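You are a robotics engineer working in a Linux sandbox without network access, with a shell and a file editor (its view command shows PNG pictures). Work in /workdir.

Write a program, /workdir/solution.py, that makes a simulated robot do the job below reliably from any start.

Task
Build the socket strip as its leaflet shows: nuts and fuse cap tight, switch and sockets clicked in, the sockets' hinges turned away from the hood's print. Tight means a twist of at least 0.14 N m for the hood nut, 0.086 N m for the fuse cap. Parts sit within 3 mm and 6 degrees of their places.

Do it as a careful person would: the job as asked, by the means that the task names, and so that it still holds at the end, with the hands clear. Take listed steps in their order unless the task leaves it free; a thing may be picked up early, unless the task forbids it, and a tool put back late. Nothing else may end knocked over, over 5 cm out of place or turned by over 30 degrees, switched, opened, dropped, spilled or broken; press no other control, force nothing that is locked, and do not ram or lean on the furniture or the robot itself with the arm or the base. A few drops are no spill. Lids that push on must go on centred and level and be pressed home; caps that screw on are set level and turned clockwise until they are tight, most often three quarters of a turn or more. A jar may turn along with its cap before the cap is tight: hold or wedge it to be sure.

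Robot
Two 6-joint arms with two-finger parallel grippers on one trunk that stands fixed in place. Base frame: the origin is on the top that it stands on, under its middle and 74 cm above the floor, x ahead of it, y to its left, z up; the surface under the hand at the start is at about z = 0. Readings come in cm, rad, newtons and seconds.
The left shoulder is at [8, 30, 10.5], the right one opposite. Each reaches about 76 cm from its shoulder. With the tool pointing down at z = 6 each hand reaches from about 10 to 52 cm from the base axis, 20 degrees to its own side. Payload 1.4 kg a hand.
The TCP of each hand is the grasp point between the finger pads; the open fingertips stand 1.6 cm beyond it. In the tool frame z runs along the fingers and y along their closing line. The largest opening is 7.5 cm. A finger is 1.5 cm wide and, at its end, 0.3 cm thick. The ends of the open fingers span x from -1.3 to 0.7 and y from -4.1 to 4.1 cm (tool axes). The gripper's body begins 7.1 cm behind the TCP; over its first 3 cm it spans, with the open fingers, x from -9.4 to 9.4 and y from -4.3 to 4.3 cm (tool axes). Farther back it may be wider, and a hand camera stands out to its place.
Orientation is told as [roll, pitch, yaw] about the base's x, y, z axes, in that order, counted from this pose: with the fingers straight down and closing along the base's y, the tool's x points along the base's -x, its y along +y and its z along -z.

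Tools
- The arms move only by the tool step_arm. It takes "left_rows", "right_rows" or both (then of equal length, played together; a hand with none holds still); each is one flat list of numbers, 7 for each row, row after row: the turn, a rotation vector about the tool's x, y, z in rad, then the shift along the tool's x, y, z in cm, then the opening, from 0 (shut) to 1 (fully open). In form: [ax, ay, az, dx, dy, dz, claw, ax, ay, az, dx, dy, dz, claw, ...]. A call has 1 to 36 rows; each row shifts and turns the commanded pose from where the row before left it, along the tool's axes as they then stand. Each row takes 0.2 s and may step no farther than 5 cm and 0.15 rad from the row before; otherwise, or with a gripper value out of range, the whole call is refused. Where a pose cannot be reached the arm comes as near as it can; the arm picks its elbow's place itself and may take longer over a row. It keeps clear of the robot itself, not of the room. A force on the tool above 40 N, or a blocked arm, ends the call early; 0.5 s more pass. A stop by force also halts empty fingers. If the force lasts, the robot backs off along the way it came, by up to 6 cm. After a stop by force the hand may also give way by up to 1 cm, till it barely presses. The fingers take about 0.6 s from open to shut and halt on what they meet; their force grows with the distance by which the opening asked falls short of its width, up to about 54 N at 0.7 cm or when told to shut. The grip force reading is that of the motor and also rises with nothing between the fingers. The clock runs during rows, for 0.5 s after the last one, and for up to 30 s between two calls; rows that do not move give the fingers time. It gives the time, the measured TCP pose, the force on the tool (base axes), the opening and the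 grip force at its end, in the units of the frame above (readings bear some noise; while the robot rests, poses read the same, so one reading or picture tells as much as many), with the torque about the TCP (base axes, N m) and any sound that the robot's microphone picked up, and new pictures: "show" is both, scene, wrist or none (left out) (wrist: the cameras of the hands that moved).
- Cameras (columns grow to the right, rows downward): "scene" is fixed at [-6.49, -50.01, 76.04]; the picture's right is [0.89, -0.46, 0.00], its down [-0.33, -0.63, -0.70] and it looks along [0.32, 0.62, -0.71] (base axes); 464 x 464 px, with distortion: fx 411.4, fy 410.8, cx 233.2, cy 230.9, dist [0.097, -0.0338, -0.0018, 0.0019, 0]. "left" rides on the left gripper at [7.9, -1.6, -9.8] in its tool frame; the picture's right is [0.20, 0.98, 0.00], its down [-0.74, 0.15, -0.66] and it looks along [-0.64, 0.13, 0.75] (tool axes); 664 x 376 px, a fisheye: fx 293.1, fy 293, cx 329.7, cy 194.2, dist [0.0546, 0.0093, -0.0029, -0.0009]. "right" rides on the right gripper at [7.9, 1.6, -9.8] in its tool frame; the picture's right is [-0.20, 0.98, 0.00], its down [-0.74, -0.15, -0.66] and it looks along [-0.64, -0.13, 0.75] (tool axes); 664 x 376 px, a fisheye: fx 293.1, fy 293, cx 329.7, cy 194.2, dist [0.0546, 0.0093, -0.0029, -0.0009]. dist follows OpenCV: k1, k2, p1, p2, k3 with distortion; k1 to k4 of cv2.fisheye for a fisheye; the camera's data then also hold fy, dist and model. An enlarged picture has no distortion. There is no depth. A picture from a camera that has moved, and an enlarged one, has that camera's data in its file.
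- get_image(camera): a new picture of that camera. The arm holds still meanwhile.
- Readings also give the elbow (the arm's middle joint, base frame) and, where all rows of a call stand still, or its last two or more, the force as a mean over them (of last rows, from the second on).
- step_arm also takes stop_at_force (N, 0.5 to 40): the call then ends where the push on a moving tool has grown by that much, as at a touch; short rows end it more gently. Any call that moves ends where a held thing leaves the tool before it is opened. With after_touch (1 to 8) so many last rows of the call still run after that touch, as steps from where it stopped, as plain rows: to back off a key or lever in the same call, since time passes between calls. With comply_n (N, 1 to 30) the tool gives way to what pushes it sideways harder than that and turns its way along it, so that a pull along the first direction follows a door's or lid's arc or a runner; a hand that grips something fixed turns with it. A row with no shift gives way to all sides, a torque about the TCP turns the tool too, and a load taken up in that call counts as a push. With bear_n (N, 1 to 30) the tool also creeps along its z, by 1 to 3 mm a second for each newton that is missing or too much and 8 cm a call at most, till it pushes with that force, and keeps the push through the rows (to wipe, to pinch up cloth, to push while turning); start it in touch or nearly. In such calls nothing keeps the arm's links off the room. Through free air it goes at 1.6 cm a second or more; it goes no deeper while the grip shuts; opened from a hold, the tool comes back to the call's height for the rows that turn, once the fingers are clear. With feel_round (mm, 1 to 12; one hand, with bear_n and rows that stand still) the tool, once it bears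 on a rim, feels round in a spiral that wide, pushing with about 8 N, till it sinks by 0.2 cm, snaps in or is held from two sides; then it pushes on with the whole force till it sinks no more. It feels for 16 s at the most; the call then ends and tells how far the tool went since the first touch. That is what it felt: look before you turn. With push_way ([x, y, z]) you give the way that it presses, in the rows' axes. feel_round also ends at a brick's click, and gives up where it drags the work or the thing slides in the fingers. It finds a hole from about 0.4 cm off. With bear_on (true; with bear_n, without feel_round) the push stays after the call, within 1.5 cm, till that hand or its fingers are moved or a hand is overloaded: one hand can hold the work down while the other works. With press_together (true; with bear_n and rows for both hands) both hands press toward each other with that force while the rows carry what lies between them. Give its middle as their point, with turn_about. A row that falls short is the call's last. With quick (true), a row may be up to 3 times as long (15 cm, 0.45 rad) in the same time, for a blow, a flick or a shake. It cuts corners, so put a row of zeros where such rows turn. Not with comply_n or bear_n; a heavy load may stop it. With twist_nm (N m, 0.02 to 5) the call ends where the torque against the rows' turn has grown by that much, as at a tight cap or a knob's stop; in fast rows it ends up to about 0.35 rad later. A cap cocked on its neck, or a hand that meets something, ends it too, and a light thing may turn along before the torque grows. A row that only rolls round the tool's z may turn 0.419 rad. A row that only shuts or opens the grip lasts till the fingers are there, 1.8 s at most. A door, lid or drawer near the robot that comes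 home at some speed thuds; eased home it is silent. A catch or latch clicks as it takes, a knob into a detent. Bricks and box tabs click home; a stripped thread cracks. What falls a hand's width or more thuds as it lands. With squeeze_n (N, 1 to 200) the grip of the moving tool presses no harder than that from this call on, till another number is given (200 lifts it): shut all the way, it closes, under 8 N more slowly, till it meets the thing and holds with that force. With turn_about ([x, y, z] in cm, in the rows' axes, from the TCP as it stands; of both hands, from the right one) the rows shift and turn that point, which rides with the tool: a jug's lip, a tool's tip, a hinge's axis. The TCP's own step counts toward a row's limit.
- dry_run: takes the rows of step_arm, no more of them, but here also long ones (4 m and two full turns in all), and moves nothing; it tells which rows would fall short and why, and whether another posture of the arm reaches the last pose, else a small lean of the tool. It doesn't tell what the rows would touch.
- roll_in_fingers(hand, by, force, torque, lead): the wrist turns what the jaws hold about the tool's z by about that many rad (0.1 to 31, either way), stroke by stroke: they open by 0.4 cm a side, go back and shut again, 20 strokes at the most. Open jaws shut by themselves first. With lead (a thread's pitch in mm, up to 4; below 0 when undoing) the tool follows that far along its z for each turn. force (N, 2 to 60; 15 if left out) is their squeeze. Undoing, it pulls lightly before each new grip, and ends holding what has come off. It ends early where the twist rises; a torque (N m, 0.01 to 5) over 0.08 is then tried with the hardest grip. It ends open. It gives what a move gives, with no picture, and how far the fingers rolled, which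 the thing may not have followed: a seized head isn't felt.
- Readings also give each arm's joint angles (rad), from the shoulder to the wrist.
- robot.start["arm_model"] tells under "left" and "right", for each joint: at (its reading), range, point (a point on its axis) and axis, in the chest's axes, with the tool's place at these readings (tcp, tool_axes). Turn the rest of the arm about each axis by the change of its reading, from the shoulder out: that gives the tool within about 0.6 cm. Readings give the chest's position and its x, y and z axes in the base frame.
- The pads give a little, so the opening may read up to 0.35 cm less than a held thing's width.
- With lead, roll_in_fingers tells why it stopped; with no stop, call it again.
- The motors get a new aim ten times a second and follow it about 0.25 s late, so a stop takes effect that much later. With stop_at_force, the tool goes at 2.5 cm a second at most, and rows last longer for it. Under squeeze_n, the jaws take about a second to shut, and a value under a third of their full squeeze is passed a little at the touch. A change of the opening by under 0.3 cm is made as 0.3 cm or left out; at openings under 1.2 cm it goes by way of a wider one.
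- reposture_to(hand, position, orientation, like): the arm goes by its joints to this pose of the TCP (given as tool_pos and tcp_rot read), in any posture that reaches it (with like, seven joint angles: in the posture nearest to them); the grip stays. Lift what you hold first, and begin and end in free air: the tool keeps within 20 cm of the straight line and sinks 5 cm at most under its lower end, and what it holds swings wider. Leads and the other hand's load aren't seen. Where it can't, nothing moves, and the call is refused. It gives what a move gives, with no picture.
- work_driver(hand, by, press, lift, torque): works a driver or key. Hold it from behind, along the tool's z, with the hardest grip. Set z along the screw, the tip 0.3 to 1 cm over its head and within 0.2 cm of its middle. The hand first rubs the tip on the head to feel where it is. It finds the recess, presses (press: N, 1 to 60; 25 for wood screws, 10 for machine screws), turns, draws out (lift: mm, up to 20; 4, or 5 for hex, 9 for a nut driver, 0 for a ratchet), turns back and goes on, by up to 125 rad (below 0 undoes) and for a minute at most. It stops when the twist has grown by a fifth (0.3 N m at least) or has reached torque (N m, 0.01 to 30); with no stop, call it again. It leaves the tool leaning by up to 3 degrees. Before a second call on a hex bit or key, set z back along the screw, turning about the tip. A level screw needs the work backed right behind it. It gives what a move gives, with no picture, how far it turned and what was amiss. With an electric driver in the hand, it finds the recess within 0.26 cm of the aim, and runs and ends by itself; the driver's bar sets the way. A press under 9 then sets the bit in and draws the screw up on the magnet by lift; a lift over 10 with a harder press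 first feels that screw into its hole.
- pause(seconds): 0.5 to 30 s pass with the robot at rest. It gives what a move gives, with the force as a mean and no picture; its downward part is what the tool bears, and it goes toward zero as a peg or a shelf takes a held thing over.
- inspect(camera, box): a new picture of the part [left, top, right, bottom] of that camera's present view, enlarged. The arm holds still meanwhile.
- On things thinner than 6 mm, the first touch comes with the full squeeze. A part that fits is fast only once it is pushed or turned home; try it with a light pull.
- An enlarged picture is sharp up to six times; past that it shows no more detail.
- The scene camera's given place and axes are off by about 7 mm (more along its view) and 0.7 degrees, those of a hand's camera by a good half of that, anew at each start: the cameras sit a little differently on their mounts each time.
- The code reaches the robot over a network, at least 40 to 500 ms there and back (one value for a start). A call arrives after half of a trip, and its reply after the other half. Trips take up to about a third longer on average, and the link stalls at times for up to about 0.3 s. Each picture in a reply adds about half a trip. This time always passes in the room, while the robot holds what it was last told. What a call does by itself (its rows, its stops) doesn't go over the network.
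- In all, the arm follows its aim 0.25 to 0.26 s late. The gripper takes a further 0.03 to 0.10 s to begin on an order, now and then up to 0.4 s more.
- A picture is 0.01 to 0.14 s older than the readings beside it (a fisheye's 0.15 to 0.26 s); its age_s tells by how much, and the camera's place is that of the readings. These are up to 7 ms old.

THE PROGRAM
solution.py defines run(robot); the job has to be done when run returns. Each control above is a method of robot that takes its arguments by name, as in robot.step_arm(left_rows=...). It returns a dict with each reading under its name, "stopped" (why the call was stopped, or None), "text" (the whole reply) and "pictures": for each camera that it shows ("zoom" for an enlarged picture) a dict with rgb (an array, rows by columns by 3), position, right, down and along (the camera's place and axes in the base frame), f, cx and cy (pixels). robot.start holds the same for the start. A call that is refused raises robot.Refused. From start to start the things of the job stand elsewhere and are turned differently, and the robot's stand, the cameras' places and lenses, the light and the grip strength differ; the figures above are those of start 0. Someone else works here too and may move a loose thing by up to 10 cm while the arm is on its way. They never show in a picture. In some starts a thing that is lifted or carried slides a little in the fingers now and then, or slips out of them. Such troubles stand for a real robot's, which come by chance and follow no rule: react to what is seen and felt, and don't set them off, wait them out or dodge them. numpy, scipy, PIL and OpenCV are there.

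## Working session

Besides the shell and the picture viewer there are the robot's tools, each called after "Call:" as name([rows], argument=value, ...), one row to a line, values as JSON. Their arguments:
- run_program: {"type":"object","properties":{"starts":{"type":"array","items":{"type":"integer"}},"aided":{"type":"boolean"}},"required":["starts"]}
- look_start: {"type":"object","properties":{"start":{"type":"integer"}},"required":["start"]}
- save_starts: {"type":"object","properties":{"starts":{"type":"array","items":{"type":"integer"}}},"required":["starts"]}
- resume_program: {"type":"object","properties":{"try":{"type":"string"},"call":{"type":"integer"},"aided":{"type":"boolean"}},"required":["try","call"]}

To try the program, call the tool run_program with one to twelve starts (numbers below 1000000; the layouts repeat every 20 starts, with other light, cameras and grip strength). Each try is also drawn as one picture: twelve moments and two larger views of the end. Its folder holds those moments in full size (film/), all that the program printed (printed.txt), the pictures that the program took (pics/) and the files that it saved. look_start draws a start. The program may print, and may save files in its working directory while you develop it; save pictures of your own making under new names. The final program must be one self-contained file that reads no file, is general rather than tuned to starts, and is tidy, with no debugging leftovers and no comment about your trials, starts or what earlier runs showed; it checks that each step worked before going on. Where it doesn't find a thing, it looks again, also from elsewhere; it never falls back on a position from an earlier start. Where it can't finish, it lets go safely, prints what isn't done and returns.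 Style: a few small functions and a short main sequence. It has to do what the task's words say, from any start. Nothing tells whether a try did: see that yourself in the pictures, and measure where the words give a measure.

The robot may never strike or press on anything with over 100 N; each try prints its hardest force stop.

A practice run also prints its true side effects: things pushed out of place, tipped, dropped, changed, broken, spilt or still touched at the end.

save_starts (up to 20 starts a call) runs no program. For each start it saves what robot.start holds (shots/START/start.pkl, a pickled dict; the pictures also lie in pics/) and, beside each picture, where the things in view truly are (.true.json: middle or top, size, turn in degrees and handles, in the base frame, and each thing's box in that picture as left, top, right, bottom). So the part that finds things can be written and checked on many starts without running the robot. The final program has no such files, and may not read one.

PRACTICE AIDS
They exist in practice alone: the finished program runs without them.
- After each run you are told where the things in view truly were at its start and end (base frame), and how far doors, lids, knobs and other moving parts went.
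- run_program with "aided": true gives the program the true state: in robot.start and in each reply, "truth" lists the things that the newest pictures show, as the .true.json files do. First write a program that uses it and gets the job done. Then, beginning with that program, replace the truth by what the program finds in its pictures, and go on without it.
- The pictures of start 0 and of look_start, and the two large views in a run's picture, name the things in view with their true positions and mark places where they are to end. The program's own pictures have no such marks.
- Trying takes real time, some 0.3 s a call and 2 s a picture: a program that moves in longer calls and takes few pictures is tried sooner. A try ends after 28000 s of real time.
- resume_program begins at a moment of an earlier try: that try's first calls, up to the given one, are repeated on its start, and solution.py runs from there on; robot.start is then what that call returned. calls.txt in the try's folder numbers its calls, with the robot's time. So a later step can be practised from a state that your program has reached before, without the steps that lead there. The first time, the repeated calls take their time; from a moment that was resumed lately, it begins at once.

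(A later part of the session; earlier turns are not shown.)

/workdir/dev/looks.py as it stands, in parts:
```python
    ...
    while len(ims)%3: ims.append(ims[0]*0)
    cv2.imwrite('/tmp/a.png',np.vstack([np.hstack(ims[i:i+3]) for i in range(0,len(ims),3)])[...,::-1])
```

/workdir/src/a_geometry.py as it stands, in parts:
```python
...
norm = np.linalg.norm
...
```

Call:
run_program(starts=[400,401,402,403,404,405,406,407,408,409,410,411])

```text
start 400: the program ran to its end; ended at 1473 s after 632 calls; force stops 0; side effects: none; picture: runs/052_start400/film.png
truly, at the start (base frame, cm): strip base middle [31.3, 8.7, 2.9], turned -88.0 degrees; brown bus bar middle [21.2, 31.3, 0.7], turned 8.0 degrees; green bus bar middle [26.9, 41.9, 0.7], turned 155.0 degrees; blue bus bar middle [12.4, -0.3, 0.7], turned -77.0 degrees; terminal block middle [38.3, 40.4, 0.8], turned 26.0 degrees; strip gland middle [19.3, -2.5, 1.2], turned -101.0 degrees; strip hood middle [40.9, 8.1, 1.9], turned -93.0 degrees; cartridge fuse middle [34.1, 32.5, 2.0], turned -70.0 degrees; hood nut middle [15.8, -17.5, 0.6], turned 98.0 degrees; hood nut middle [18.2, 16.7, 0.6], turned -29.0 degrees; snap-in socket middle [21.5, -16.2, 1.8], turned 88.0 degrees; snap-in socket middle [31.3, -14.9, 1.8], turned 122.0 degrees; snap-in socket middle [39.4, -18.5, 1.8], turned -104.0 degrees; rocker switch middle [40.7, 29.2, 1.4], turned -117.0 degrees; fuse cap middle [19.3, -8.6, 0.8], turned -79.0 degrees; rail nut middle [40.3, -30.5, 0.9], turned -90.0 degrees
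truly, at the end (base frame, cm): strip base middle [30.5, 8.6, 2.9], turned -85.0 degrees; brown bus bar middle [28.9, 4.3, 1.0], turned 95.0 degrees; green bus bar middle [30.9, 4.4, 1.0], turned 95.0 degrees; terminal block middle [30.0, 14.8, 1.1], turned -85.0 degrees; strip hood middle [30.5, 8.6, 2.2], turned -85.0 degrees; cartridge fuse middle [29.7, 18.0, 4.0], turned 63.0 degrees; hood nut middle [31.8, -5.4, 4.7], turned 97.0 degrees; hood nut middle [29.4, 21.5, 4.7], turned -148.0 degrees; snap-in socket middle [31.0, 4.4, 3.5], turned -85.0 degrees; snap-in socket middle [30.5, 10.0, 3.5], turned -85.0 degrees; snap-in socket middle [31.5, -1.2, 3.5], turned -85.0 degrees; rocker switch middle [30.0, 14.8, 3.8], turned -85.0 degrees; fuse cap middle [29.7, 18.0, 5.1], turned -90.0 degrees; mounting rail middle [29.8, -37.0, 0.4], turned 0.0 degrees; slide-in gland middle [33.0, -30.5, 1.2], turned -90.0 degrees; earth bar middle [26.3, -27.5, 1.1], turned -90.0 degrees
truly, parts that move: socket lid turns from 0 (shut) to 115 (open) degrees: -0 at the start, -0 to -0 on the way, -0 at the end
The socket strip is built.

start 401: the program ran to its end; ended at 1639 s after 717 calls; force stops 0; side effects: none; picture: runs/052_start401/film.png
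truly, at the start (base frame, cm): strip base middle [33.9, 15.4, 2.9], turned -88.0 degrees; brown bus bar middle [21.5, 36.0, 0.7], turned 18.0 degrees; green bus bar middle [49.4, 41.6, 0.7], turned 160.0 degrees; blue bus bar middle [29.7, 41.6, 0.7], turned -176.0 degrees; terminal block middle [24.0, 21.5, 0.8], turned 105.0 degrees; strip gland middle [21.6, 5.7, 1.2], turned 4.0 degrees; strip hood middle [43.3, 11.5, 1.9], turned -90.0 degrees; hood nut middle [10.4, 2.7, 0.6], turned -179.0 degrees; hood nut middle [15.5, 17.1, 0.6], turned 116.0 degrees; snap-in socket middle [41.2, -11.9, 1.8], turned 130.0 degrees; snap-in socket middle [27.1, -16.4, 1.8], turned -16.0 degrees; snap-in socket middle [50.6, 14.0, 1.8], turned 14.0 degrees; rocker switch middle [30.5, -9.0, 1.4], turned 12.0 degrees; fuse cap middle [51.7, -5.8, 0.8], turned -51.0 degrees; rail nut middle [40.3, -30.5, 0.9], turned -90.0 degrees; rail nut middle [40.3, -24.5, 0.9], turned -90.0 degrees
truly, at the end (base frame, cm): strip base middle [32.7, 15.0, 2.9], turned -84.0 degrees; brown bus bar middle [31.2, 10.6, 1.0], turned 96.0 degrees; green bus bar middle [33.1, 10.8, 1.0], turned 96.0 degrees; blue bus bar middle [35.1, 11.0, 1.0], turned 96.0 degrees; terminal block middle [32.1, 21.1, 1.1], turned 96.0 degrees; strip gland middle [31.1, 31.3, 1.5], turned -174.0 degrees; strip hood middle [32.8, 15.0, 2.2], turned -84.0 degrees; hood nut middle [34.1, 1.1, 4.7], turned 42.0 degrees; hood nut middle [31.4, 27.9, 4.7], turned -176.0 degrees; snap-in socket middle [33.3, 10.8, 3.5], turned -84.0 degrees; snap-in socket middle [32.7, 16.4, 3.5], turned -84.0 degrees; snap-in socket middle [33.8, 5.3, 3.5], turned -84.0 degrees; rocker switch middle [32.1, 21.2, 3.8], turned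 -84.0 degrees; fuse cap middle [31.8, 24.4, 5.1], turned 126.0 degrees; mounting rail middle [29.8, -37.0, 0.4], turned 0.0 degrees; slide-in gland middle [33.0, -30.5, 1.2], turned -90.0 degrees
truly, parts that move: socket lid turns from 0 (shut) to 115 (open) degrees: -0 at the start, -0 to -0 on the way, -0 at the end; socket lid turns from 0 (shut) to 115 (open) degrees: -0 at the start, -0 to -0 on the way, -0 at the end; socket lid turns from 0 (shut) to 115 (open) degrees: -0 at the start, -0 to -0 on the way, -0 at the end; socket lid turns from 0 (shut) to 115 (open) degrees: -0 at the start, -0 to -0 on the way, -0 at the end; socket lid turns from 0 (shut) to 115 (open) degrees: -0 at the start, -0 to -0 on the way, -0 at the end; socket lid turns from 0 (shut) to 115 (open) degrees: -0 at the start, -0 to -0 on the way, -0 at the end; socket lid turns from 0 (shut) to 115 (open) degrees: -0 at the start, -0 to -0 on the way, -0 at the end; socket lid turns from 0 (shut) to 115 (open) degrees: -0 at the start, -0 to -0 on the way, -0 at the end
block: the block has not gone home
The socket strip is built.

start 402: the program ran to its end; ended at 1633 s after 711 calls; force stops 0; side effects: none; picture: runs/052_start402/film.png
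truly, at the start (base frame, cm): strip base middle [33.5, 14.6, 2.9], turned -96.0 degrees; brown bus bar middle [28.9, 36.3, 0.7], turned 4.0 degrees; green bus bar middle [46.1, 42.7, 0.7], turned -178.0 degrees; blue bus bar middle [29.8, 33.2, 0.7], turned -3.0 degrees; terminal block middle [22.3, 23.5, 0.8], turned 75.0 degrees; strip gland middle [19.9, 18.0, 1.2], turned -22.0 degrees; strip hood middle [46.6, 12.4, 1.9], turned 81.0 degrees; cartridge fuse middle [50.7, 34.8, 2.0], turned -88.0 degrees; hood nut middle [52.9, -10.6, 0.6], turned 116.0 degrees; hood nut middle [40.6, -12.9, 0.6], turned -101.0 degrees; snap-in socket middle [14.8, -6.8, 1.8], turned -42.0 degrees; snap-in socket middle [12.1, 3.0, 1.8], turned -52.0 degrees; snap-in socket middle [34.5, -11.7, 1.8], turned 22.0 degrees; rocker switch middle [21.1, 10.8, 1.4], turned 124.0 degrees; fuse cap middle [24.8, -17.0, 0.8], turned 140.0 degrees; rail nut middle [40.3, -30.5, 0.9], turned -90.0 degrees
truly, at the end (base frame, cm): strip base middle [32.7, 14.3, 2.9], turned -92.0 degrees; brown bus bar middle [30.5, 10.1, 1.0], turned -92.0 degrees; green bus bar middle [32.6, 10.0, 1.0], turned 88.0 degrees; blue bus bar middle [34.5, 10.0, 1.0], turned -92.0 degrees; strip gland middle [33.2, 30.6, 1.5], turned 178.0 degrees; strip hood middle [32.7, 14.2, 2.2], turned -92.0 degrees; cartridge fuse middle [33.0, 23.7, 4.0], turned -95.0 degrees; hood nut middle [33.1, 27.2, 4.7], turned -79.0 degrees; hood nut middle [32.2, 0.3, 4.7], turned 78.0 degrees; snap-in socket middle [32.8, 15.6, 3.5], turned -92.0 degrees; snap-in socket middle [32.5, 4.4, 3.5], turned -92.0 degrees; snap-in socket middle [32.6, 10.0, 3.5], turned -92.0 degrees; rocker switch middle [32.9, 20.4, 3.8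], turned -92.0 degrees; fuse cap middle [33.0, 23.6, 5.1], turned 79.0 degrees; slide-in gland middle [33.0, -30.5, 1.2], turned -90.0 degrees; mounting rail middle [29.8, -37.0, 0.4], turned 0.0 degrees
truly, parts that move: socket lid turns from 0 (shut) to 115 (open) degrees: -0 at the start, -0 to -0 on the way, -0 at the end
The socket strip is built.

start 403: the program ran to its end; ended at 1507 s after 675 calls; force stops 0; side effects: none; picture: runs/052_start403/film.png
truly, at the start (base frame, cm): strip base middle [33.1, 19.3, 2.9], turned -86.0 degrees; brown bus bar middle [18.1, 44.5, 0.7], turned -2.0 degrees; green bus bar middle [17.8, 38.0, 0.7], turned 174.0 degrees; blue bus bar middle [39.7, 39.6, 0.7], turned 174.0 degrees; terminal block middle [18.8, 31.9, 0.8], turned -34.0 degrees; strip gland middle [48.9, 45.3, 1.2], turned 42.0 degrees; strip hood middle [45.4, 18.4, 1.9], turned -78.0 degrees; cartridge fuse middle [31.7, 45.0, 2.0], turned -99.0 degrees; hood nut middle [16.0, 21.2, 0.6], turned 15.0 degrees; hood nut middle [33.1, -2.4, 0.6], turned 57.0 degrees; snap-in socket middle [18.3, 9.2, 1.8], turned -19.0 degrees; snap-in socket middle [23.8, -5.3, 1.8], turned -88.0 degrees; snap-in socket middle [50.8, -7.2, 1.8], turned -151.0 degrees; rocker switch middle [22.7, 19.9, 1.4], turned -73.0 degrees; fuse cap middle [10.0, -0.8, 0.8], turned -109.0 degrees; rail nut middle [40.3, -20.5, 0.9], turned -90.0 degrees
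truly, at the end (base frame, cm): strip base middle [33.2, 19.3, 2.9], turned -80.0 degrees; brown bus bar middle [32.0, 14.8, 1.0], turned -80.0 degrees; green bus bar middle [34.0, 15.1, 1.0], turned 100.0 degrees; blue bus bar middle [36.0, 15.5, 1.0], turned 100.0 degrees; terminal block middle [32.1, 25.4, 1.1], turned 100.0 degrees; strip gland middle [30.3, 35.4, 1.5], turned -170.0 degrees; strip hood middle [33.2, 19.3, 2.2], turned -80.0 degrees; cartridge fuse middle [31.6, 28.5, 4.0], turned -113.0 degrees; hood nut middle [35.7, 5.5, 4.7], turned 25.0 degrees; hood nut middle [30.9, 32.1, 4.7], turned 85.0 degrees; snap-in socket middle [34.1, 15.2, 3.5], turned -80.0 degrees; snap-in socket middle [35.1, 9.7, 3.5], turned -80.0 degrees; snap-in socket middle [33.1, 20.7, 3.5], turned -80.0 degrees; rocker switch middle [32.1, 25.4, 3.8], turned -79.0 degrees; fuse cap middle [31.6, 28.5, 5.1], turned -173.0 degrees; socket lid middle [32.9, 20.6, 5.2], turned to -0.0 degrees (shut 0.0, open 115.0)
truly, parts that move: socket lid turns from 0 (shut) to 115 (open) degrees: -0 at the start, -0 to -0 on the way, -0 at the end
The socket strip is built.

start 404: the program ran to its end; ended at 1594 s after 681 calls; force stops 0; side effects: none; picture: runs/052_start404/film.png
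truly, at the start (base frame, cm): strip base middle [31.8, 21.9, 2.9], turned -103.0 degrees; brown bus bar middle [28.2, 44.5, 0.7], turned -4.0 degrees; green bus bar middle [53.3, 39.6, 0.7], turned -93.0 degrees; blue bus bar middle [28.6, 40.4, 0.7], turned 1.0 degrees; terminal block middle [52.4, 25.7, 0.8], turned -65.0 degrees; strip gland middle [48.0, 43.9, 1.2], turned -70.0 degrees; strip hood middle [44.7, 21.4, 1.9], turned -89.0 degrees; cartridge fuse middle [41.0, 44.7, 2.0], turned -91.0 degrees; hood nut middle [19.3, -7.3, 0.6], turned -107.0 degrees; hood nut middle [49.8, 1.3, 0.6], turned 76.0 degrees; snap-in socket middle [24.6, 0.0, 1.8], turned 76.0 degrees; snap-in socket middle [15.8, 3.5, 1.8], turned 177.0 degrees; snap-in socket middle [40.1, -8.3, 1.8], turned 71.0 degrees; rocker switch middle [10.0, 43.6, 1.4], turned -172.0 degrees; fuse cap middle [53.6, 12.9, 0.8], turned -38.0 degrees; rail nut middle [40.3, -20.5, 0.9], turned -90.0 degrees
truly, at the end (base frame, cm): strip base middle [30.9, 21.1, 2.9], turned -100.0 degrees; brown bus bar middle [28.2, 17.3, 1.0], turned -100.0 degrees; green bus bar middle [30.2, 16.9, 1.0], turned 80.0 degrees; blue bus bar middle [32.1, 16.6, 1.0], turned -100.0 degrees; terminal block middle [31.9, 27.2, 1.1], turned -100.0 degrees; strip gland middle [33.7, 37.2, 1.5], turned 170.0 degrees; strip hood middle [30.9, 21.1, 2.2], turned -100.0 degrees; cartridge fuse middle [32.5, 30.4, 4.0], turned 45.0 degrees; hood nut middle [28.5, 7.3, 4.7], turned 12.0 degrees; snap-in socket middle [29.3, 11.4, 3.5], turned -100.0 degrees; snap-in socket middle [31.2, 22.4, 3.5], turned -100.0 degrees; snap-in socket middle [30.3, 16.9, 3.5], turned -100.0 degrees; rocker switch middle [31.9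, 27.2, 3.8], turned -99.0 degrees; fuse cap middle [32.5, 30.3, 5.1], turned -147.0 degrees; socket lid middle [31.0, 22.5, 5.2], turned to -0.0 degrees (shut 0.0, open 115.0); breaker box base middle [27.9, -44.0, 4.0], turned -90.0 degrees
truly, parts that move: socket lid turns from 0 (shut) to 115 (open) degrees: -0 at the start, -0 to 0.1 on the way, -0 at the end
The socket strip is built.

start 405: the program ran to its end; ended at 1522 s after 650 calls; force stops 0; side effects: none; picture: runs/052_start405/film.png
truly, at the start (base frame, cm): strip base middle [32.6, 12.3, 2.9], turned -96.0 degrees; brown bus bar middle [27.4, 35.1, 0.7], turned 22.0 degrees; green bus bar middle [53.5, 37.8, 0.7], turned 92.0 degrees; blue bus bar middle [53.5, 13.2, 0.7], turned 91.0 degrees; terminal block middle [28.9, 43.2, 0.8], turned 63.0 degrees; strip gland middle [18.1, 7.3, 1.2], turned 61.0 degrees; strip hood middle [45.3, 10.7, 1.9], turned -86.0 degrees; cartridge fuse middle [46.2, 30.8, 2.0], turned -85.0 degrees; hood nut middle [22.5, -17.4, 0.6], turned 30.0 degrees; hood nut middle [24.1, 14.3, 0.6], turned 106.0 degrees; snap-in socket middle [12.8, -8.2, 1.8], turned 77.0 degrees; snap-in socket middle [51.4, -14.7, 1.8], turned -39.0 degrees; snap-in socket middle [33.3, -13.9, 1.8], turned 74.0 degrees; rocker switch middle [26.4, -11.8, 1.4], turned 78.0 degrees; fuse cap middle [19.1, 21.7, 0.8], turned 51.0 degrees; rail nut middle [40.3, -30.5, 0.9], turned -90.0 degrees
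truly, at the end (base frame, cm): strip base middle [32.4, 12.3, 2.9], turned -92.0 degrees; brown bus bar middle [30.2, 8.2, 1.0], turned -92.0 degrees; green bus bar middle [32.2, 8.1, 1.0], turned -92.0 degrees; blue bus bar middle [34.2, 8.0, 1.0], turned 88.0 degrees; terminal block middle [32.6, 18.5, 1.1], turned 88.0 degrees; strip hood middle [32.3, 12.3, 2.2], turned -92.0 degrees; cartridge fuse middle [32.8, 21.7, 4.0], turned 54.0 degrees; hood nut middle [32.9, 25.3, 4.7], turned -90.0 degrees; hood nut middle [31.8, -1.6, 4.7], turned -113.0 degrees; snap-in socket middle [32.3, 8.1, 3.5], turned -92.0 degrees; snap-in socket middle [32.5, 13.7, 3.5], turned -92.0 degrees; snap-in socket middle [32.0, 2.5, 3.5], turned -92.0 degrees; rocker switch middle [32.6, 18.5, 3.8], turned -92.0 degrees; fuse cap middle [32.7, 21.7, 5.1], turned -179.0 degrees; mounting rail middle [29.8, -37.0, 0.4], turned 0.0 degrees; slide-in gland middle [33.0, -30.5, 1.2], turned -90.0 degrees
truly, parts that move: socket lid turns from 0 (shut) to 115 (open) degrees: -0 at the start, -0 to -0 on the way, -0 at the end
The socket strip is built.

start 406: the program ran to its end; ended at 1847 s after 726 calls; force stops 0; side effects: none; picture: runs/052_start406/film.png
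truly, at the start (base frame, cm): strip base middle [31.9, 11.2, 2.9], turned -87.0 degrees; brown bus bar middle [28.0, 37.7, 0.7], turned -1.0 degrees; green bus bar middle [39.0, 40.6, 0.7], turned 88.0 degrees; blue bus bar middle [29.3, 32.2, 0.7], turned 14.0 degrees; terminal block middle [15.5, 35.4, 0.8], turned -38.0 degrees; strip gland middle [21.9, 5.5, 1.2], turned -63.0 degrees; strip hood middle [44.0, 9.6, 1.9], turned -87.0 degrees; cartridge fuse middle [52.5, 27.8, 2.0], turned -108.0 degrees; hood nut middle [19.7, 11.4, 0.6], turned -116.0 degrees; hood nut middle [15.7, 7.1, 0.6], turned -82.0 degrees; snap-in socket middle [23.2, -12.1, 1.8], turned 94.0 degrees; snap-in socket middle [14.9, -15.2, 1.8], turned 106.0 degrees; snap-in socket middle [39.4, -12.9, 1.8], turned 83.0 degrees; rocker switch middle [21.2, 24.5, 1.4], turned -131.0 degrees; fuse cap middle [21.0, -3.8, 0.8], turned 26.0 degrees; rail nut middle [40.3, -30.5, 0.9], turned -90.0 degrees
truly, at the end (base frame, cm): strip base middle [31.1, 10.9, 2.9], turned -85.0 degrees; brown bus bar middle [29.5, 6.5, 1.0], turned -85.0 degrees; green bus bar middle [31.5, 6.7, 1.0], turned -85.0 degrees; blue bus bar middle [33.5, 6.9, 1.0], turned -85.0 degrees; strip hood middle [31.1, 10.9, 2.2], turned -85.0 degrees; cartridge fuse middle [30.3, 20.2, 4.0], turned -147.0 degrees; hood nut middle [32.3, -3.1, 4.7], turned 23.0 degrees; hood nut middle [30.0, 23.8, 4.7], turned -49.0 degrees; snap-in socket middle [31.1, 12.3, 3.5], turned -85.0 degrees; snap-in socket middle [32.0, 1.1, 3.5], turned -86.0 degrees; snap-in socket middle [31.5, 6.7, 3.5], turned -85.0 degrees; rocker switch middle [30.6, 17.1, 3.8], turned -85.0 degrees; fuse cap middle [30.3, 20.3, 5.1], turned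 -165.0 degrees; mounting rail middle [29.8, -37.0, 0.4], turned 0.0 degrees; slide-in gland middle [33.0, -30.5, 1.2], turned -90.0 degrees; earth bar middle [26.3, -27.5, 1.1], turned -90.0 degrees
truly, parts that move: socket lid turns from 0 (shut) to 115 (open) degrees: -0 at the start, -0 to -0 on the way, -0 at the end
fuse: the fuse does not enter its seat
The socket strip is built.

start 407: the program ran to its end; ended at 1630 s after 700 calls; force stops 0; side effects: none; picture: runs/052_start407/film.png
truly, at the start (base frame, cm): strip base middle [32.5, 13.1, 2.9], turned -96.0 degrees; brown bus bar middle [36.0, 41.4, 0.7], turned -119.0 degrees; green bus bar middle [49.3, 40.1, 0.7], turned 13.0 degrees; blue bus bar middle [21.2, 34.0, 0.7], turned 13.0 degrees; terminal block middle [13.4, -5.4, 0.8], turned -16.0 degrees; strip gland middle [22.5, 19.8, 1.2], turned 58.0 degrees; strip hood middle [44.2, 10.9, 1.9], turned -89.0 degrees; cartridge fuse middle [44.4, 30.7, 2.0], turned -100.0 degrees; hood nut middle [18.1, 3.5, 0.6], turned 54.0 degrees; hood nut middle [20.0, 12.6, 0.6], turned 119.0 degrees; snap-in socket middle [38.8, -9.7, 1.8], turned -167.0 degrees; snap-in socket middle [53.1, -17.9, 1.8], turned 68.0 degrees; snap-in socket middle [1.8, -11.6, 1.8], turned -110.0 degrees; rocker switch middle [16.4, -13.0, 1.4], turned 53.0 degrees; fuse cap middle [47.4, -11.4, 0.8], turned -54.0 degrees; fuse block middle [44.4, 30.7, 0.7], turned -100.0 degrees
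truly, at the end (base frame, cm): strip base middle [33.2, 12.5, 2.9], turned -91.0 degrees; brown bus bar middle [31.1, 8.3, 1.0], turned 89.0 degrees; green bus bar middle [33.1, 8.2, 1.0], turned -91.0 degrees; blue bus bar middle [35.1, 8.2, 1.0], turned 89.0 degrees; strip hood middle [33.2, 12.5, 2.2], turned -91.0 degrees; cartridge fuse middle [33.4, 21.9, 4.0], turned 85.0 degrees; hood nut middle [32.9, -1.5, 4.7], turned 16.0 degrees; hood nut middle [33.5, 25.5, 4.7], turned 178.0 degrees; snap-in socket middle [33.2, 8.3, 3.5], turned -91.0 degrees; snap-in socket middle [33.3, 13.9, 3.5], turned -91.0 degrees; snap-in socket middle [33.1, 2.7, 3.5], turned -91.0 degrees; rocker switch middle [33.3, 18.7, 3.8], turned -92.0 degrees; fuse cap middle [33.4, 21.9, 5.1], turned -166.0 degrees; mounting rail middle [29.8, -37.0, 0.4], turned 0.0 degrees; slide-in gland middle [33.0, -30.5, 1.2], turned -90.0 degrees; earth bar middle [26.3, -27.5, 1.1], turned -90.0 degrees
truly, parts that move: socket lid turns from 0 (shut) to 115 (open) degrees: -0 at the start, -0 to -0 on the way, -0 at the end
The socket strip is built.

start 408: the program ran to its end; ended at 1499 s after 668 calls; force stops 0; side effects: none; picture: runs/052_start408/film.png
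truly, at the start (base frame, cm): strip base middle [32.8, 29.9, 2.9], turned -90.0 degrees; brown bus bar middle [31.9, 55.6, 0.7], turned 8.0 degrees; green bus bar middle [28.8, 59.5, 0.7], turned 0.0 degrees; blue bus bar middle [23.1, 50.9, 0.7], turned -5.0 degrees; terminal block middle [13.6, 41.9, 0.8], turned 116.0 degrees; strip gland middle [15.5, 26.2, 1.2], turned 17.0 degrees; strip hood middle [47.6, 30.7, 1.9], turned -90.0 degrees; cartridge fuse middle [44.1, 53.2, 2.0], turned -88.0 degrees; hood nut middle [17.5, -0.6, 0.6], turned -118.0 degrees; hood nut middle [45.6, 4.2, 0.6], turned 142.0 degrees; snap-in socket middle [12.7, 8.0, 1.8], turned -140.0 degrees; snap-in socket middle [37.7, 7.0, 1.8], turned -174.0 degrees; snap-in socket middle [21.9, 14.8, 1.8], turned 84.0 degrees; rocker switch middle [37.6, 63.5, 1.4], turned -108.0 degrees; fuse cap middle [17.7, 32.1, 0.8], turned 5.0 degrees; breaker box cover middle [45.2, -34.0, 3.8], turned -90.0 degrees
truly, at the end (base frame, cm): strip base middle [32.7, 29.9, 2.9], turned -83.0 degrees; brown bus bar middle [31.2, 25.6, 1.0], turned -83.0 degrees; green bus bar middle [33.1, 25.8, 1.0], turned -83.0 degrees; blue bus bar middle [35.2, 26.0, 1.0], turned -83.0 degrees; terminal block middle [31.9, 36.1, 1.1], turned 97.0 degrees; strip gland middle [30.7, 46.2, 1.5], turned -173.0 degrees; strip hood middle [32.7, 29.9, 2.2], turned -83.0 degrees; cartridge fuse middle [31.5, 39.3, 4.0], turned -87.0 degrees; hood nut middle [34.3, 16.0, 4.7], turned -37.0 degrees; hood nut middle [31.1, 42.8, 4.7], turned 19.0 degrees; snap-in socket middle [33.3, 25.7, 3.5], turned -83.0 degrees; snap-in socket middle [32.6, 31.3, 3.5], turned -83.0 degrees; snap-in socket middle [33.9, 20.2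, 3.5], turned -83.0 degrees; rocker switch middle [31.9, 36.1, 3.8], turned -84.0 degrees; fuse cap middle [31.5, 39.3, 5.1], turned -4.0 degrees; socket lid middle [32.4, 31.3, 5.2], turned to -0.0 degrees (shut 0.0, open 115.0)
truly, parts that move: socket lid turns from 0 (shut) to 115 (open) degrees: -0 at the start, -0 to -0 on the way, -0 at the end
The socket strip is built.

start 409: the program ran to its end; ended at 1883 s after 702 calls; force stops 0; side effects: none; picture: runs/052_start409/film.png
truly, at the start (base frame, cm): strip base middle [33.6, 31.6, 2.9], turned -95.0 degrees; brown bus bar middle [35.7, 61.9, 0.7], turned 108.0 degrees; green bus bar middle [13.2, 49.1, 0.7], turned 81.0 degrees; blue bus bar middle [30.2, 52.0, 0.7], turned 4.0 degrees; terminal block middle [12.1, 37.2, 0.8], turned -1.0 degrees; strip gland middle [45.7, 59.7, 1.2], turned 39.0 degrees; strip hood middle [46.5, 26.1, 1.9], turned -97.0 degrees; hood nut middle [22.6, 42.3, 0.6], turned -72.0 degrees; hood nut middle [12.0, 23.0, 0.6], turned 19.0 degrees; snap-in socket middle [13.6, 5.9, 1.8], turned -166.0 degrees; snap-in socket middle [22.6, 6.3, 1.8], turned -55.0 degrees; snap-in socket middle [22.0, 33.0, 1.8], turned 90.0 degrees; rocker switch middle [18.5, 24.5, 1.4], turned 132.0 degrees; fuse cap middle [33.0, 9.0, 0.8], turned -81.0 degrees; breaker box cover middle [45.2, -34.0, 3.8], turned -90.0 degrees; scrap tray middle [22.8, 72.0, 1.8], turned -90.0 degrees
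truly, at the end (base frame, cm): strip base middle [33.2, 30.3, 2.9], turned -89.0 degrees; brown bus bar middle [31.3, 26.0, 1.0], turned -89.0 degrees; green bus bar middle [33.3, 26.0, 1.0], turned 91.0 degrees; blue bus bar middle [35.3, 26.1, 1.0], turned 91.0 degrees; terminal block middle [33.0, 36.5, 1.1], turned -89.0 degrees; strip gland middle [32.8, 46.6, 1.5], turned -179.0 degrees; strip hood middle [33.2, 30.2, 2.2], turned -89.0 degrees; hood nut middle [32.9, 43.2, 4.7], turned -3.0 degrees; hood nut middle [33.5, 16.3, 4.7], turned 167.0 degrees; snap-in socket middle [33.2, 31.6, 3.5], turned -89.0 degrees; snap-in socket middle [33.4, 26.0, 3.5], turned -88.0 degrees; snap-in socket middle [33.5, 20.4, 3.5], turned -89.0 degrees; rocker switch middle [33.0, 36.4, 3.8], turned -89.0 degrees; fuse cap middle [33.0, 39.6, 5.1], turned 113.0 degrees; socket lid middle [33.0, 31.6, 5.2], turned to -0.0 degrees (shut 0.0, open 115.0); socket lid middle [33.2, 26.0, 5.2], turned to -0.0 degrees (shut 0.0, open 115.0)
truly, parts that move: socket lid turns from 0 (shut) to 115 (open) degrees: -0 at the start, -0 to -0 on the way, -0 at the end; socket lid turns from 0 (shut) to 115 (open) degrees: -0 at the start, -0 to -0 on the way, -0 at the end; socket lid turns from 0 (shut) to 115 (open) degrees: -0 at the start, -0 to -0 on the way, -0 at the end; socket lid turns from 0 (shut) to 115 (open) degrees: -0 at the start, -0 to -0 on the way, -0 at the end; socket lid turns from 0 (shut) to 115 (open) degrees: -0 at the start, -0 to -0 on the way, -0 at the end; socket lid turns from 0 (shut) to 115 (open) degrees: -0 at the start, -0 to -0 on the way, -0 at the end; socket lid turns from 0 (shut) to 115 (open) degrees: -0 at the start, -0 to -0 on the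 way, -0 at the end; socket lid turns from 0 (shut) to 115 (open) degrees: -0 at the start, -0 to -0 on the way, -0 at the end
socket: the left hand does not get to its grip
The socket strip is built.

start 410: the program ran to its end; ended at 1452 s after 626 calls; force stops 0; side effects: none; picture: runs/052_start410/film.png
truly, at the start (base frame, cm): strip base middle [31.8, 11.5, 2.9], turned -90.0 degrees; brown bus bar middle [22.2, 35.4, 0.7], turned 2.0 degrees; green bus bar middle [26.5, 39.8, 0.7], turned 0.0 degrees; blue bus bar middle [31.5, 30.3, 0.7], turned -4.0 degrees; terminal block middle [15.9, 8.3, 0.8], turned 13.0 degrees; strip gland middle [46.2, 30.1, 1.2], turned 177.0 degrees; strip hood middle [46.5, 6.4, 1.9], turned -98.0 degrees; cartridge fuse middle [52.3, 28.5, 2.0], turned -102.0 degrees; hood nut middle [24.3, -21.0, 0.6], turned -102.0 degrees; hood nut middle [20.0, 12.9, 0.6], turned 169.0 degrees; snap-in socket middle [15.5, -11.8, 1.8], turned 33.0 degrees; snap-in socket middle [34.9, -18.0, 1.8], turned -109.0 degrees; snap-in socket middle [23.1, 3.7, 1.8], turned 105.0 degrees; rocker switch middle [21.0, 23.7, 1.4], turned -112.0 degrees; fuse cap middle [24.6, 11.0, 0.8], turned 64.0 degrees; rail nut middle [40.3, -30.5, 0.9], turned -90.0 degrees
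truly, at the end (base frame, cm): strip base middle [31.2, 11.0, 2.9], turned -89.0 degrees; brown bus bar middle [29.3, 6.7, 1.0], turned 91.0 degrees; green bus bar middle [31.3, 6.8, 1.0], turned -89.0 degrees; blue bus bar middle [33.3, 6.9, 1.0], turned -89.0 degrees; strip gland middle [30.8, 27.4, 1.5], turned -179.0 degrees; strip hood middle [31.2, 11.0, 2.2], turned -89.0 degrees; cartridge fuse middle [31.0, 20.3, 4.0], turned -122.0 degrees; hood nut middle [31.5, -3.0, 4.7], turned 107.0 degrees; hood nut middle [30.9, 24.0, 4.7], turned 51.0 degrees; snap-in socket middle [31.5, 1.2, 3.5], turned -89.0 degrees; snap-in socket middle [31.2, 12.4, 3.5], turned -89.0 degrees; snap-in socket middle [31.3, 6.8, 3.5], turned -89.0 degrees; rocker switch middle [31.1, 17.2, 3.8], turned -89.0 degrees; fuse cap middle [31.0, 20.4, 5.1], turned 19.0 degrees; mounting rail middle [29.8, -37.0, 0.4], turned 0.0 degrees; slide-in gland middle [33.0, -30.5, 1.2], turned -90.0 degrees
truly, parts that move: socket lid turns from 0 (shut) to 115 (open) degrees: -0 at the start, -0 to -0 on the way, -0 at the end
The socket strip is built.

start 411: the program ran to its end; ended at 1880 s after 825 calls; force stops 1, the hardest at 40 N; side effects: none; picture: runs/052_start411/film.png
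truly, at the start (base frame, cm): strip base middle [31.8, 11.5, 2.9], turned -90.0 degrees; brown bus bar middle [29.4, 43.8, 0.7], turned -180.0 degrees; green bus bar middle [25.4, 38.7, 0.7], turned -175.0 degrees; blue bus bar middle [15.0, 23.5, 0.7], turned 111.0 degrees; terminal block middle [35.2, 32.8, 0.8], turned 133.0 degrees; strip gland middle [48.3, 41.1, 1.2], turned 104.0 degrees; strip hood middle [43.3, 11.5, 1.9], turned -90.0 degrees; cartridge fuse middle [43.3, 34.0, 2.0], turned -90.0 degrees; hood nut middle [52.2, -4.7, 0.6], turned 167.0 degrees; hood nut middle [46.8, -7.2, 0.6], turned 80.0 degrees; snap-in socket middle [13.4, -8.0, 1.8], turned -177.0 degrees; snap-in socket middle [17.0, -15.7, 1.8], turned -119.0 degrees; snap-in socket middle [40.1, -17.2, 1.8], turned 152.0 degrees; rocker switch middle [50.5, 9.5, 1.4], turned 123.0 degrees; fuse cap middle [24.4, -4.2, 0.8], turned 126.0 degrees; rail nut middle [40.3, -30.5, 0.9], turned -90.0 degrees
truly, at the end (base frame, cm): strip base middle [31.7, 11.4, 2.9], turned -85.0 degrees; brown bus bar middle [30.1, 7.0, 1.0], turned 95.0 degrees; green bus bar middle [32.1, 7.2, 1.0], turned 95.0 degrees; terminal block middle [31.2, 17.5, 1.1], turned 95.0 degrees; strip gland middle [30.4, 27.7, 1.5], turned -175.0 degrees; strip hood middle [31.7, 11.4, 2.2], turned -85.0 degrees; cartridge fuse middle [31.0, 20.8, 4.0], turned 93.0 degrees; hood nut middle [32.9, -2.6, 4.7], turned -136.0 degrees; hood nut middle [30.6, 24.3, 4.7], turned 66.0 degrees; snap-in socket middle [32.1, 7.2, 3.5], turned -86.0 degrees; snap-in socket middle [32.6, 1.6, 3.5], turned -85.0 degrees; snap-in socket middle [31.7, 12.8, 3.5], turned -86.0 degrees; rocker switch middle [31.2, 17.5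, 3.8], turned -85.0 degrees; fuse cap middle [30.9, 20.8, 5.1], turned -77.0 degrees; mounting rail middle [29.8, -37.0, 0.4], turned 0.0 degrees; slide-in gland middle [33.0, -30.5, 1.2], turned -90.0 degrees
truly, parts that move: socket lid turns from 0 (shut) to 115 (open) degrees: -0 at the start, -0 to -0 on the way, -0 at the end
green bar: the green bar has gone down beside its slots
nut: the right hand does not get to its grip
The socket strip is built.
```

```bash
cd /workdir; ls runs/052_start400 runs/052_start400/film; ls runs/052_start400/pics | head -5; ls runs/052_start400/pics | wc -l; cat runs/052_start411/printed.txt | cut -c1-300; head -5 runs/052_start411/calls.txt | cut -c1-250; grep -n -i "force\|stop" runs/052_start411/calls.txt | cut -c1-250 | head
```

```text
runs/052_start400:
calls.txt
film
film.png
pics
printed.txt
solution.py

runs/052_start400/film:
00_0s.png
01_46s.png
02_107s.png
03_162s.png
04_232s.png
05_332s.png
06_520s.png
07_728s.png
08_915s.png
09_1071s.png
10_1327s.png
11_1473s.png
000_left.json
000_left.png
000_right.json
000_right.png
000_scene.json
224
green bar: the green bar has gone down beside its slots
nut: the right hand does not get to its grip
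The socket strip is built.
1 0.8 s reposture_to
2 3.6 s step_arm
3 3.7 s inspect
4 4.8 s reposture_to
5 7.6 s step_arm
```

View /workdir/runs/052_start411/film.png

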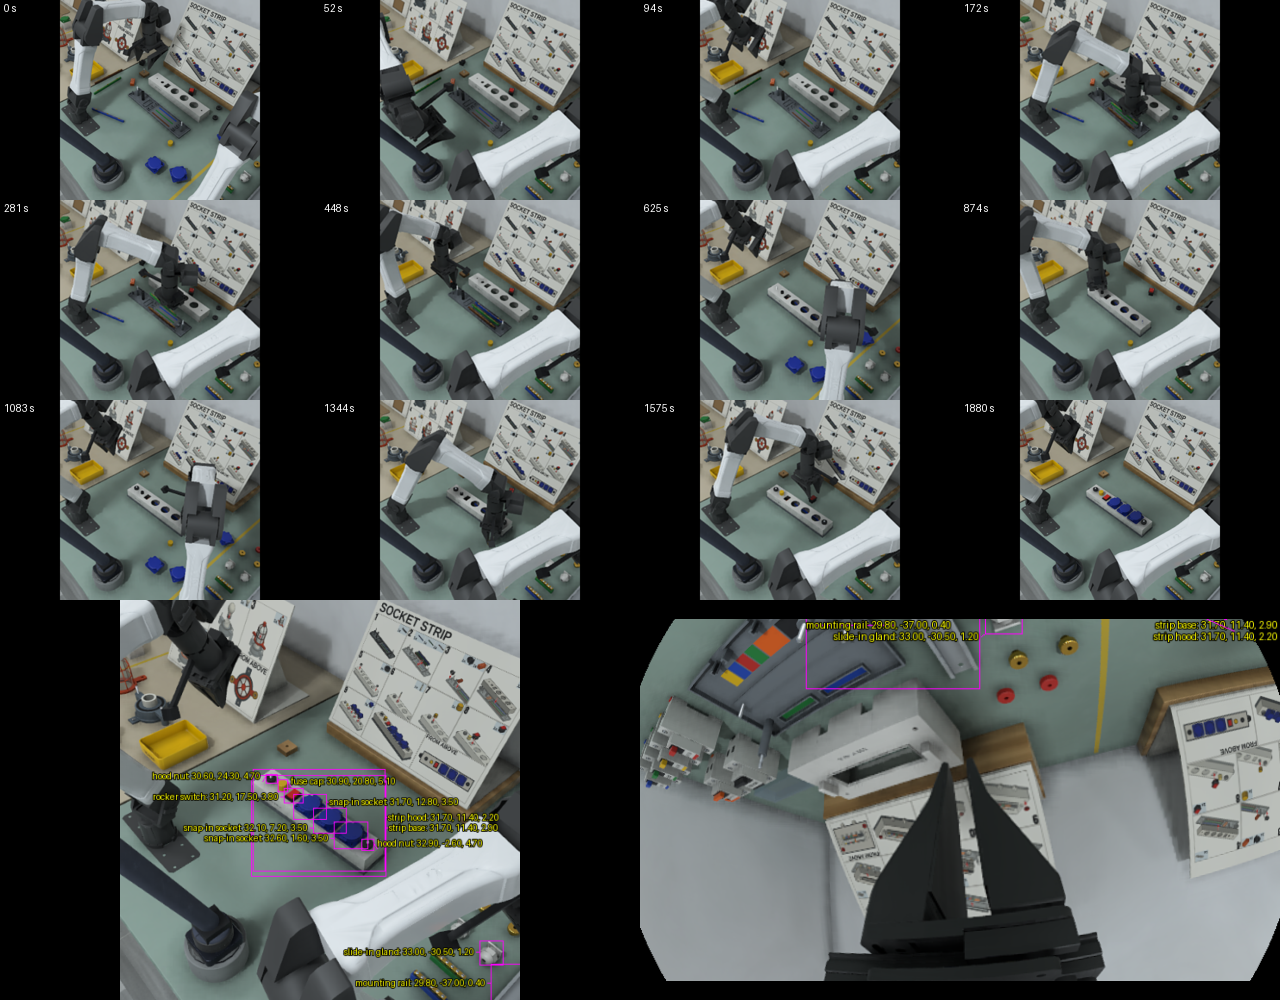

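```bash
cd /workdir && export OMP_NUM_THREADS=1 && sed -n 58,72p src/f_parts.py && cat > dev/ends052.py <<'E'
import numpy as np
# true end poses as reported: name x y z yaw
T={
400:"base 30.5 8.6 2.9 -85;brown 28.9 4.3 1.0 95;green 30.9 4.4 1.0 95;block 30.0 14.8 1.1 -85;hood 30.5 8.6 2.2 -85;fuse 29.7 18.0 4.0 63;nut 31.8 -5.4 4.7 97;nut 29.4 21.5 4.7 -148;socket 31.0 4.4 3.5 -85;socket 30.5 10.0 3.5 -85;socket 31.5 -1.2 3.5 -85;switch 30.0 14.8 3.8 -85;cap 29.7 18.0 5.1 -90",
401:"base 32.7 15.0 2.9 -84;brown 31.2 10.6 1.0 96;green 33.1 10.8 1.0 96;blue 35.1 11.0 1.0 96;block 32.1 21.1 1.1 96;gland 31.1 31.3 1.5 -174;hood 32.8 15.0 2.2 -84;nut 34.1 1.1 4.7 42;nut 31.4 27.9 4.7 -176;socket 33.3 10.8 3.5 -84;socket 32.7 16.4 3.5 -84;socket 33.8 5.3 3.5 -84;switch 32.1 21.2 3.8 -84;cap 31.8 24.4 5.1 126",
402:"base 32.7 14.3 2.9 -92;brown 30.5 10.1 1.0 -92;green 32.6 10.0 1.0 88;blue 34.5 10.0 1.0 -92;gland 33.2 30.6 1.5 178;hood 32.7 14.2 2.2 -92;fuse 33.0 23.7 4.0 -95;nut 33.1 27.2 4.7 -79;nut 32.2 0.3 4.7 78;socket 32.8 15.6 3.5 -92;socket 32.5 4.4 3.5 -92;socket 32.6 10.0 3.5 -92;switch 32.9 20.4 3.8 -92;cap 33.0 23.6 5.1 79",
403:"base 33.2 19.3 2.9 -80;brown 32.0 14.8 1.0 -80;green 34.0 15.1 1.0 100;blue 36.0 15.5 1.0 100;block 32.1 25.4 1.1 100;gland 30.3 35.4 1.5 -170;hood 33.2 19.3 2.2 -80;fuse 31.6 28.5 4.0 -113;nut 35.7 5.5 4.7 25;nut 30.9 32.1 4.7 85;socket 34.1 15.2 3.5 -80;socket 35.1 9.7 3.5 -80;socket 33.1 20.7 3.5 -80;switch 32.1 25.4 3.8 -79;cap 31.6 28.5 5.1 -173",
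404:"base 30.9 21.1 2.9 -100;brown 28.2 17.3 1.0 -100;green 30.2 16.9 1.0 80;blue 32.1 16.6 1.0 -100;block 31.9 27.2 1.1 -100;gland 33.7 37.2 1.5 170;hood 30.9 21.1 2.2 -100;fuse 32.5 30.4 4.0 45;nut 28.5 7.3 4.7 12;socket 29.3 11.4 3.5 -100;socket 31.2 22.4 3.5 -100;socket 30.3 16.9 3.5 -100;switch 31.9 27.2 3.8 -99;cap 32.5 30.3 5.1 -147",
405:"base 32.4 12.3 2.9 -92;brown 30.2 8.2 1.0 -92;green 32.2 8.1 1.0 -92;blue 34.2 8.0 1.0 88;block 32.6 18.5 1.1 88;hood 32.3 12.3 2.2 -92;fuse 32.8 21.7 4.0 54;nut 32.9 25.3 4.7 -90;nut 31.8 -1.6 4.7 -113;socket 32.3 8.1 3.5 -92;socket 32.5 13.7 3.5 -92;socket 32.0 2.5 3.5 -92;switch 32.6 18.5 3.8 -92;cap 32.7 21.7 5.1 -179",
406:"base 31.1 10.9 2.9 -85;brown 29.5 6.5 1.0 -85;green 31.5 6.7 1.0 -85;blue 33.5 6.9 1.0 -85;hood 31.1 10.9 2.2 -85;fuse 30.3 20.2 4.0 -147;nut 32.3 -3.1 4.7 23;nut 30.0 23.8 4.7 -49;socket 31.1 12.3 3.5 -85;socket 32.0 1.1 3.5 -86;socket 31.5 6.7 3.5 -85;switch 30.6 17.1 3.8 -85;cap 30.3 20.3 5.1 -165",
407:"base 33.2 12.5 2.9 -91;brown 31.1 8.3 1.0 89;green 33.1 8.2 1.0 -91;blue 35.1 8.2 1.0 89;hood 33.2 12.5 2.2 -91;fuse 33.4 21.9 4.0 85;nut 32.9 -1.5 4.7 16;nut 33.5 25.5 4.7 178;socket 33.2 8.3 3.5 -91;socket 33.3 13.9 3.5 -91;socket 33.1 2.7 3.5 -91;switch 33.3 18.7 3.8 -92;cap 33.4 21.9 5.1 -166",
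408:"base 32.7 29.9 2.9 -83;brown 31.2 25.6 1.0 -83;green 33.1 25.8 1.0 -83;blue 35.2 26.0 1.0 -83;block 31.9 36.1 1.1 97;gland 30.7 46.2 1.5 -173;hood 32.7 29.9 2.2 -83;fuse 31.5 39.3 4.0 -87;nut 34.3 16.0 4.7 -37;nut 31.1 42.8 4.7 19;socket 33.3 25.7 3.5 -83;socket 32.6 31.3 3.5 -83;socket 33.9 20.2 3.5 -83;switch 31.9 36.1 3.8 -84;cap 31.5 39.3 5.1 -4",
409:"base 33.2 30.3 2.9 -89;brown 31.3 26.0 1.0 -89;green 33.3 26.0 1.0 91;blue 35.3 26.1 1.0 91;block 33.0 36.5 1.1 -89;gland 32.8 46.6 1.5 -179;hood 33.2 30.2 2.2 -89;nut 32.9 43.2 4.7 -3;nut 33.5 16.3 4.7 167;socket 33.2 31.6 3.5 -89;socket 33.4 26.0 3.5 -88;socket 33.5 20.4 3.5 -89;switch 33.0 36.4 3.8 -89;cap 33.0 39.6 5.1 113",
410:"base 31.2 11.0 2.9 -89;brown 29.3 6.7 1.0 91;green 31.3 6.8 1.0 -89;blue 33.3 6.9 1.0 -89;gland 30.8 27.4 1.5 -179;hood 31.2 11.0 2.2 -89;fuse 31.0 20.3 4.0 -122;nut 31.5 -3.0 4.7 107;nut 30.9 24.0 4.7 51;socket 31.5 1.2 3.5 -89;socket 31.2 12.4 3.5 -89;socket 31.3 6.8 3.5 -89;switch 31.1 17.2 3.8 -89;cap 31.0 20.4 5.1 19",
411:"base 31.7 11.4 2.9 -85;brown 30.1 7.0 1.0 95;green 32.1 7.2 1.0 95;block 31.2 17.5 1.1 95;gland 30.4 27.7 1.5 -175;hood 31.7 11.4 2.2 -85;fuse 31.0 20.8 4.0 93;nut 32.9 -2.6 4.7 -136;nut 30.6 24.3 4.7 66;socket 32.1 7.2 3.5 -86;socket 32.6 1.6 3.5 -85;socket 31.7 12.8 3.5 -86;switch 31.2 17.5 3.8 -85;cap 30.9 20.8 5.1 -77"}
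SEAT=dict(brown=[(4.2,-2,1)],green=[(4.2,0,1)],blue=[(4.2,2,1)],block=[(-6.2,0,1.1)],gland=[(-16.35,0,1.5)],hood=[(0,0,2.2)],fuse=[(-9.4,0,4)],cap=[(-9.4,0,5.1)],
          nut=[(14,0,4.7),(-13,0,4.7)],socket=[(-1.4,0,3.5),(4.2,0,3.5),(9.8,0,3.5)],switch=[(-6.2,0,3.8)])
SYM=dict(brown=180,green=180,blue=180,block=180,gland=360,hood=360,socket=360,switch=360)
def check(T):
  for s,t in T.items():
    P=[(p.split()[0],*map(float,p.split()[1:])) for p in t.split(';')]; _,bx,by,_,yaw=P[0]; c,n=np.cos(np.radians(yaw)),np.sin(np.radians(yaw))
    d=[];a=[]
    for k,x,y,z,w in P[1:]:
        p=np.array([c*(x-bx)+n*(y-by),-n*(x-bx)+c*(y-by),z]); d.append((min(np.linalg.norm(p-q) for q in SEAT[k])*10,k))
        if k in SYM: m=SYM[k]; a.append(abs((w+90*(k=='gland')-yaw+m/2)%m-m/2))
    miss=[k for k in SEAT for _ in range(len(SEAT[k])-sum(p[0]==k for p in P))]
    print(s,'worst %.1f mm (%s)'%max(d),'worst turn %.0f deg'%max(a),'not listed:',miss)
if __name__=='__main__': check(T)
E
python3 dev/ends052.py; python3 - <<'E'
import cv2,glob,numpy as np
ims=[]
for s in range(400,412):
    f=sorted(glob.glob(f'/workdir/runs/052_start{s}/film/11_*.png'))[0]; im=cv2.imread(f)
    h=im.shape[0]; k=h/464
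    c=im[int(90*k):int(350*k),int(70*k):int(350*k)]; c=cv2.resize(c,(448,416),interpolation=cv2.INTER_CUBIC)
    cv2.putText(c,str(s),(5,22),0,.8,(0,255,255),2); ims.append(c)
print(im.shape)
cv2.imwrite('/tmp/a.png',np.vstack([np.hstack(ims[i:i+4]) for i in (0,4,8)]))
E
```

```text
def kit():
    """The parts in the order in which the leaflet puts them on the base."""
    bars = [Part("bar", bar_shape(colour), 180, shift(4.2, y, 0.3), f"{name} bar") for name, (y, colour) in LANES.items()]
    return [*bars,
            Part("gland", gland_shape(), 360, shift(-15, 0, 0.3)),
            Part("block", block_shape(), 180, shift(SWITCH_X, 0, 0.3)),
            Part("hood", hood_shape(), 360, shift(z=0.3)),
            *(Part("nut", nut_shape(), 0, shift(x, 0, 4.1)) for x in STUDS),
            Part("fuse", fuse_shape(), 0, shift(TUBE, 0, 2.4)),
            Part("cap", cap_shape(), 0, shift(TUBE, 0, 4.27)),
            Part("switch", switch_shape(), 360, shift(SWITCH_X, 0, 2.32)),
            *(Part("socket", socket_shape(), 360, shift(x, 0, 1.77)) for x in SOCKET_XS)]


def flat(frame):
400 worst 1.5 mm (socket) worst turn 0 deg not listed: ['blue', 'gland']
401 worst 1.6 mm (socket) worst turn 0 deg not listed: ['fuse']
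402 worst 1.8 mm (socket) worst turn 0 deg not listed: ['block']
403 worst 2.0 mm (socket) worst turn 1 deg not listed: []
404 worst 1.4 mm (socket) worst turn 1 deg not listed: ['nut']
405 worst 1.4 mm (nut) worst turn 0 deg not listed: ['gland']
406 worst 1.2 mm (socket) worst turn 1 deg not listed: ['block', 'gland']
407 worst 1.0 mm (green) worst turn 1 deg not listed: ['block', 'gland']
408 worst 1.3 mm (green) worst turn 1 deg not listed: []
409 worst 1.6 mm (socket) worst turn 1 deg not listed: ['fuse']
410 worst 1.3 mm (socket) worst turn 0 deg not listed: ['block']
411 worst 1.3 mm (gland) worst turn 1 deg not listed: ['blue']
(400, 640, 3)
```

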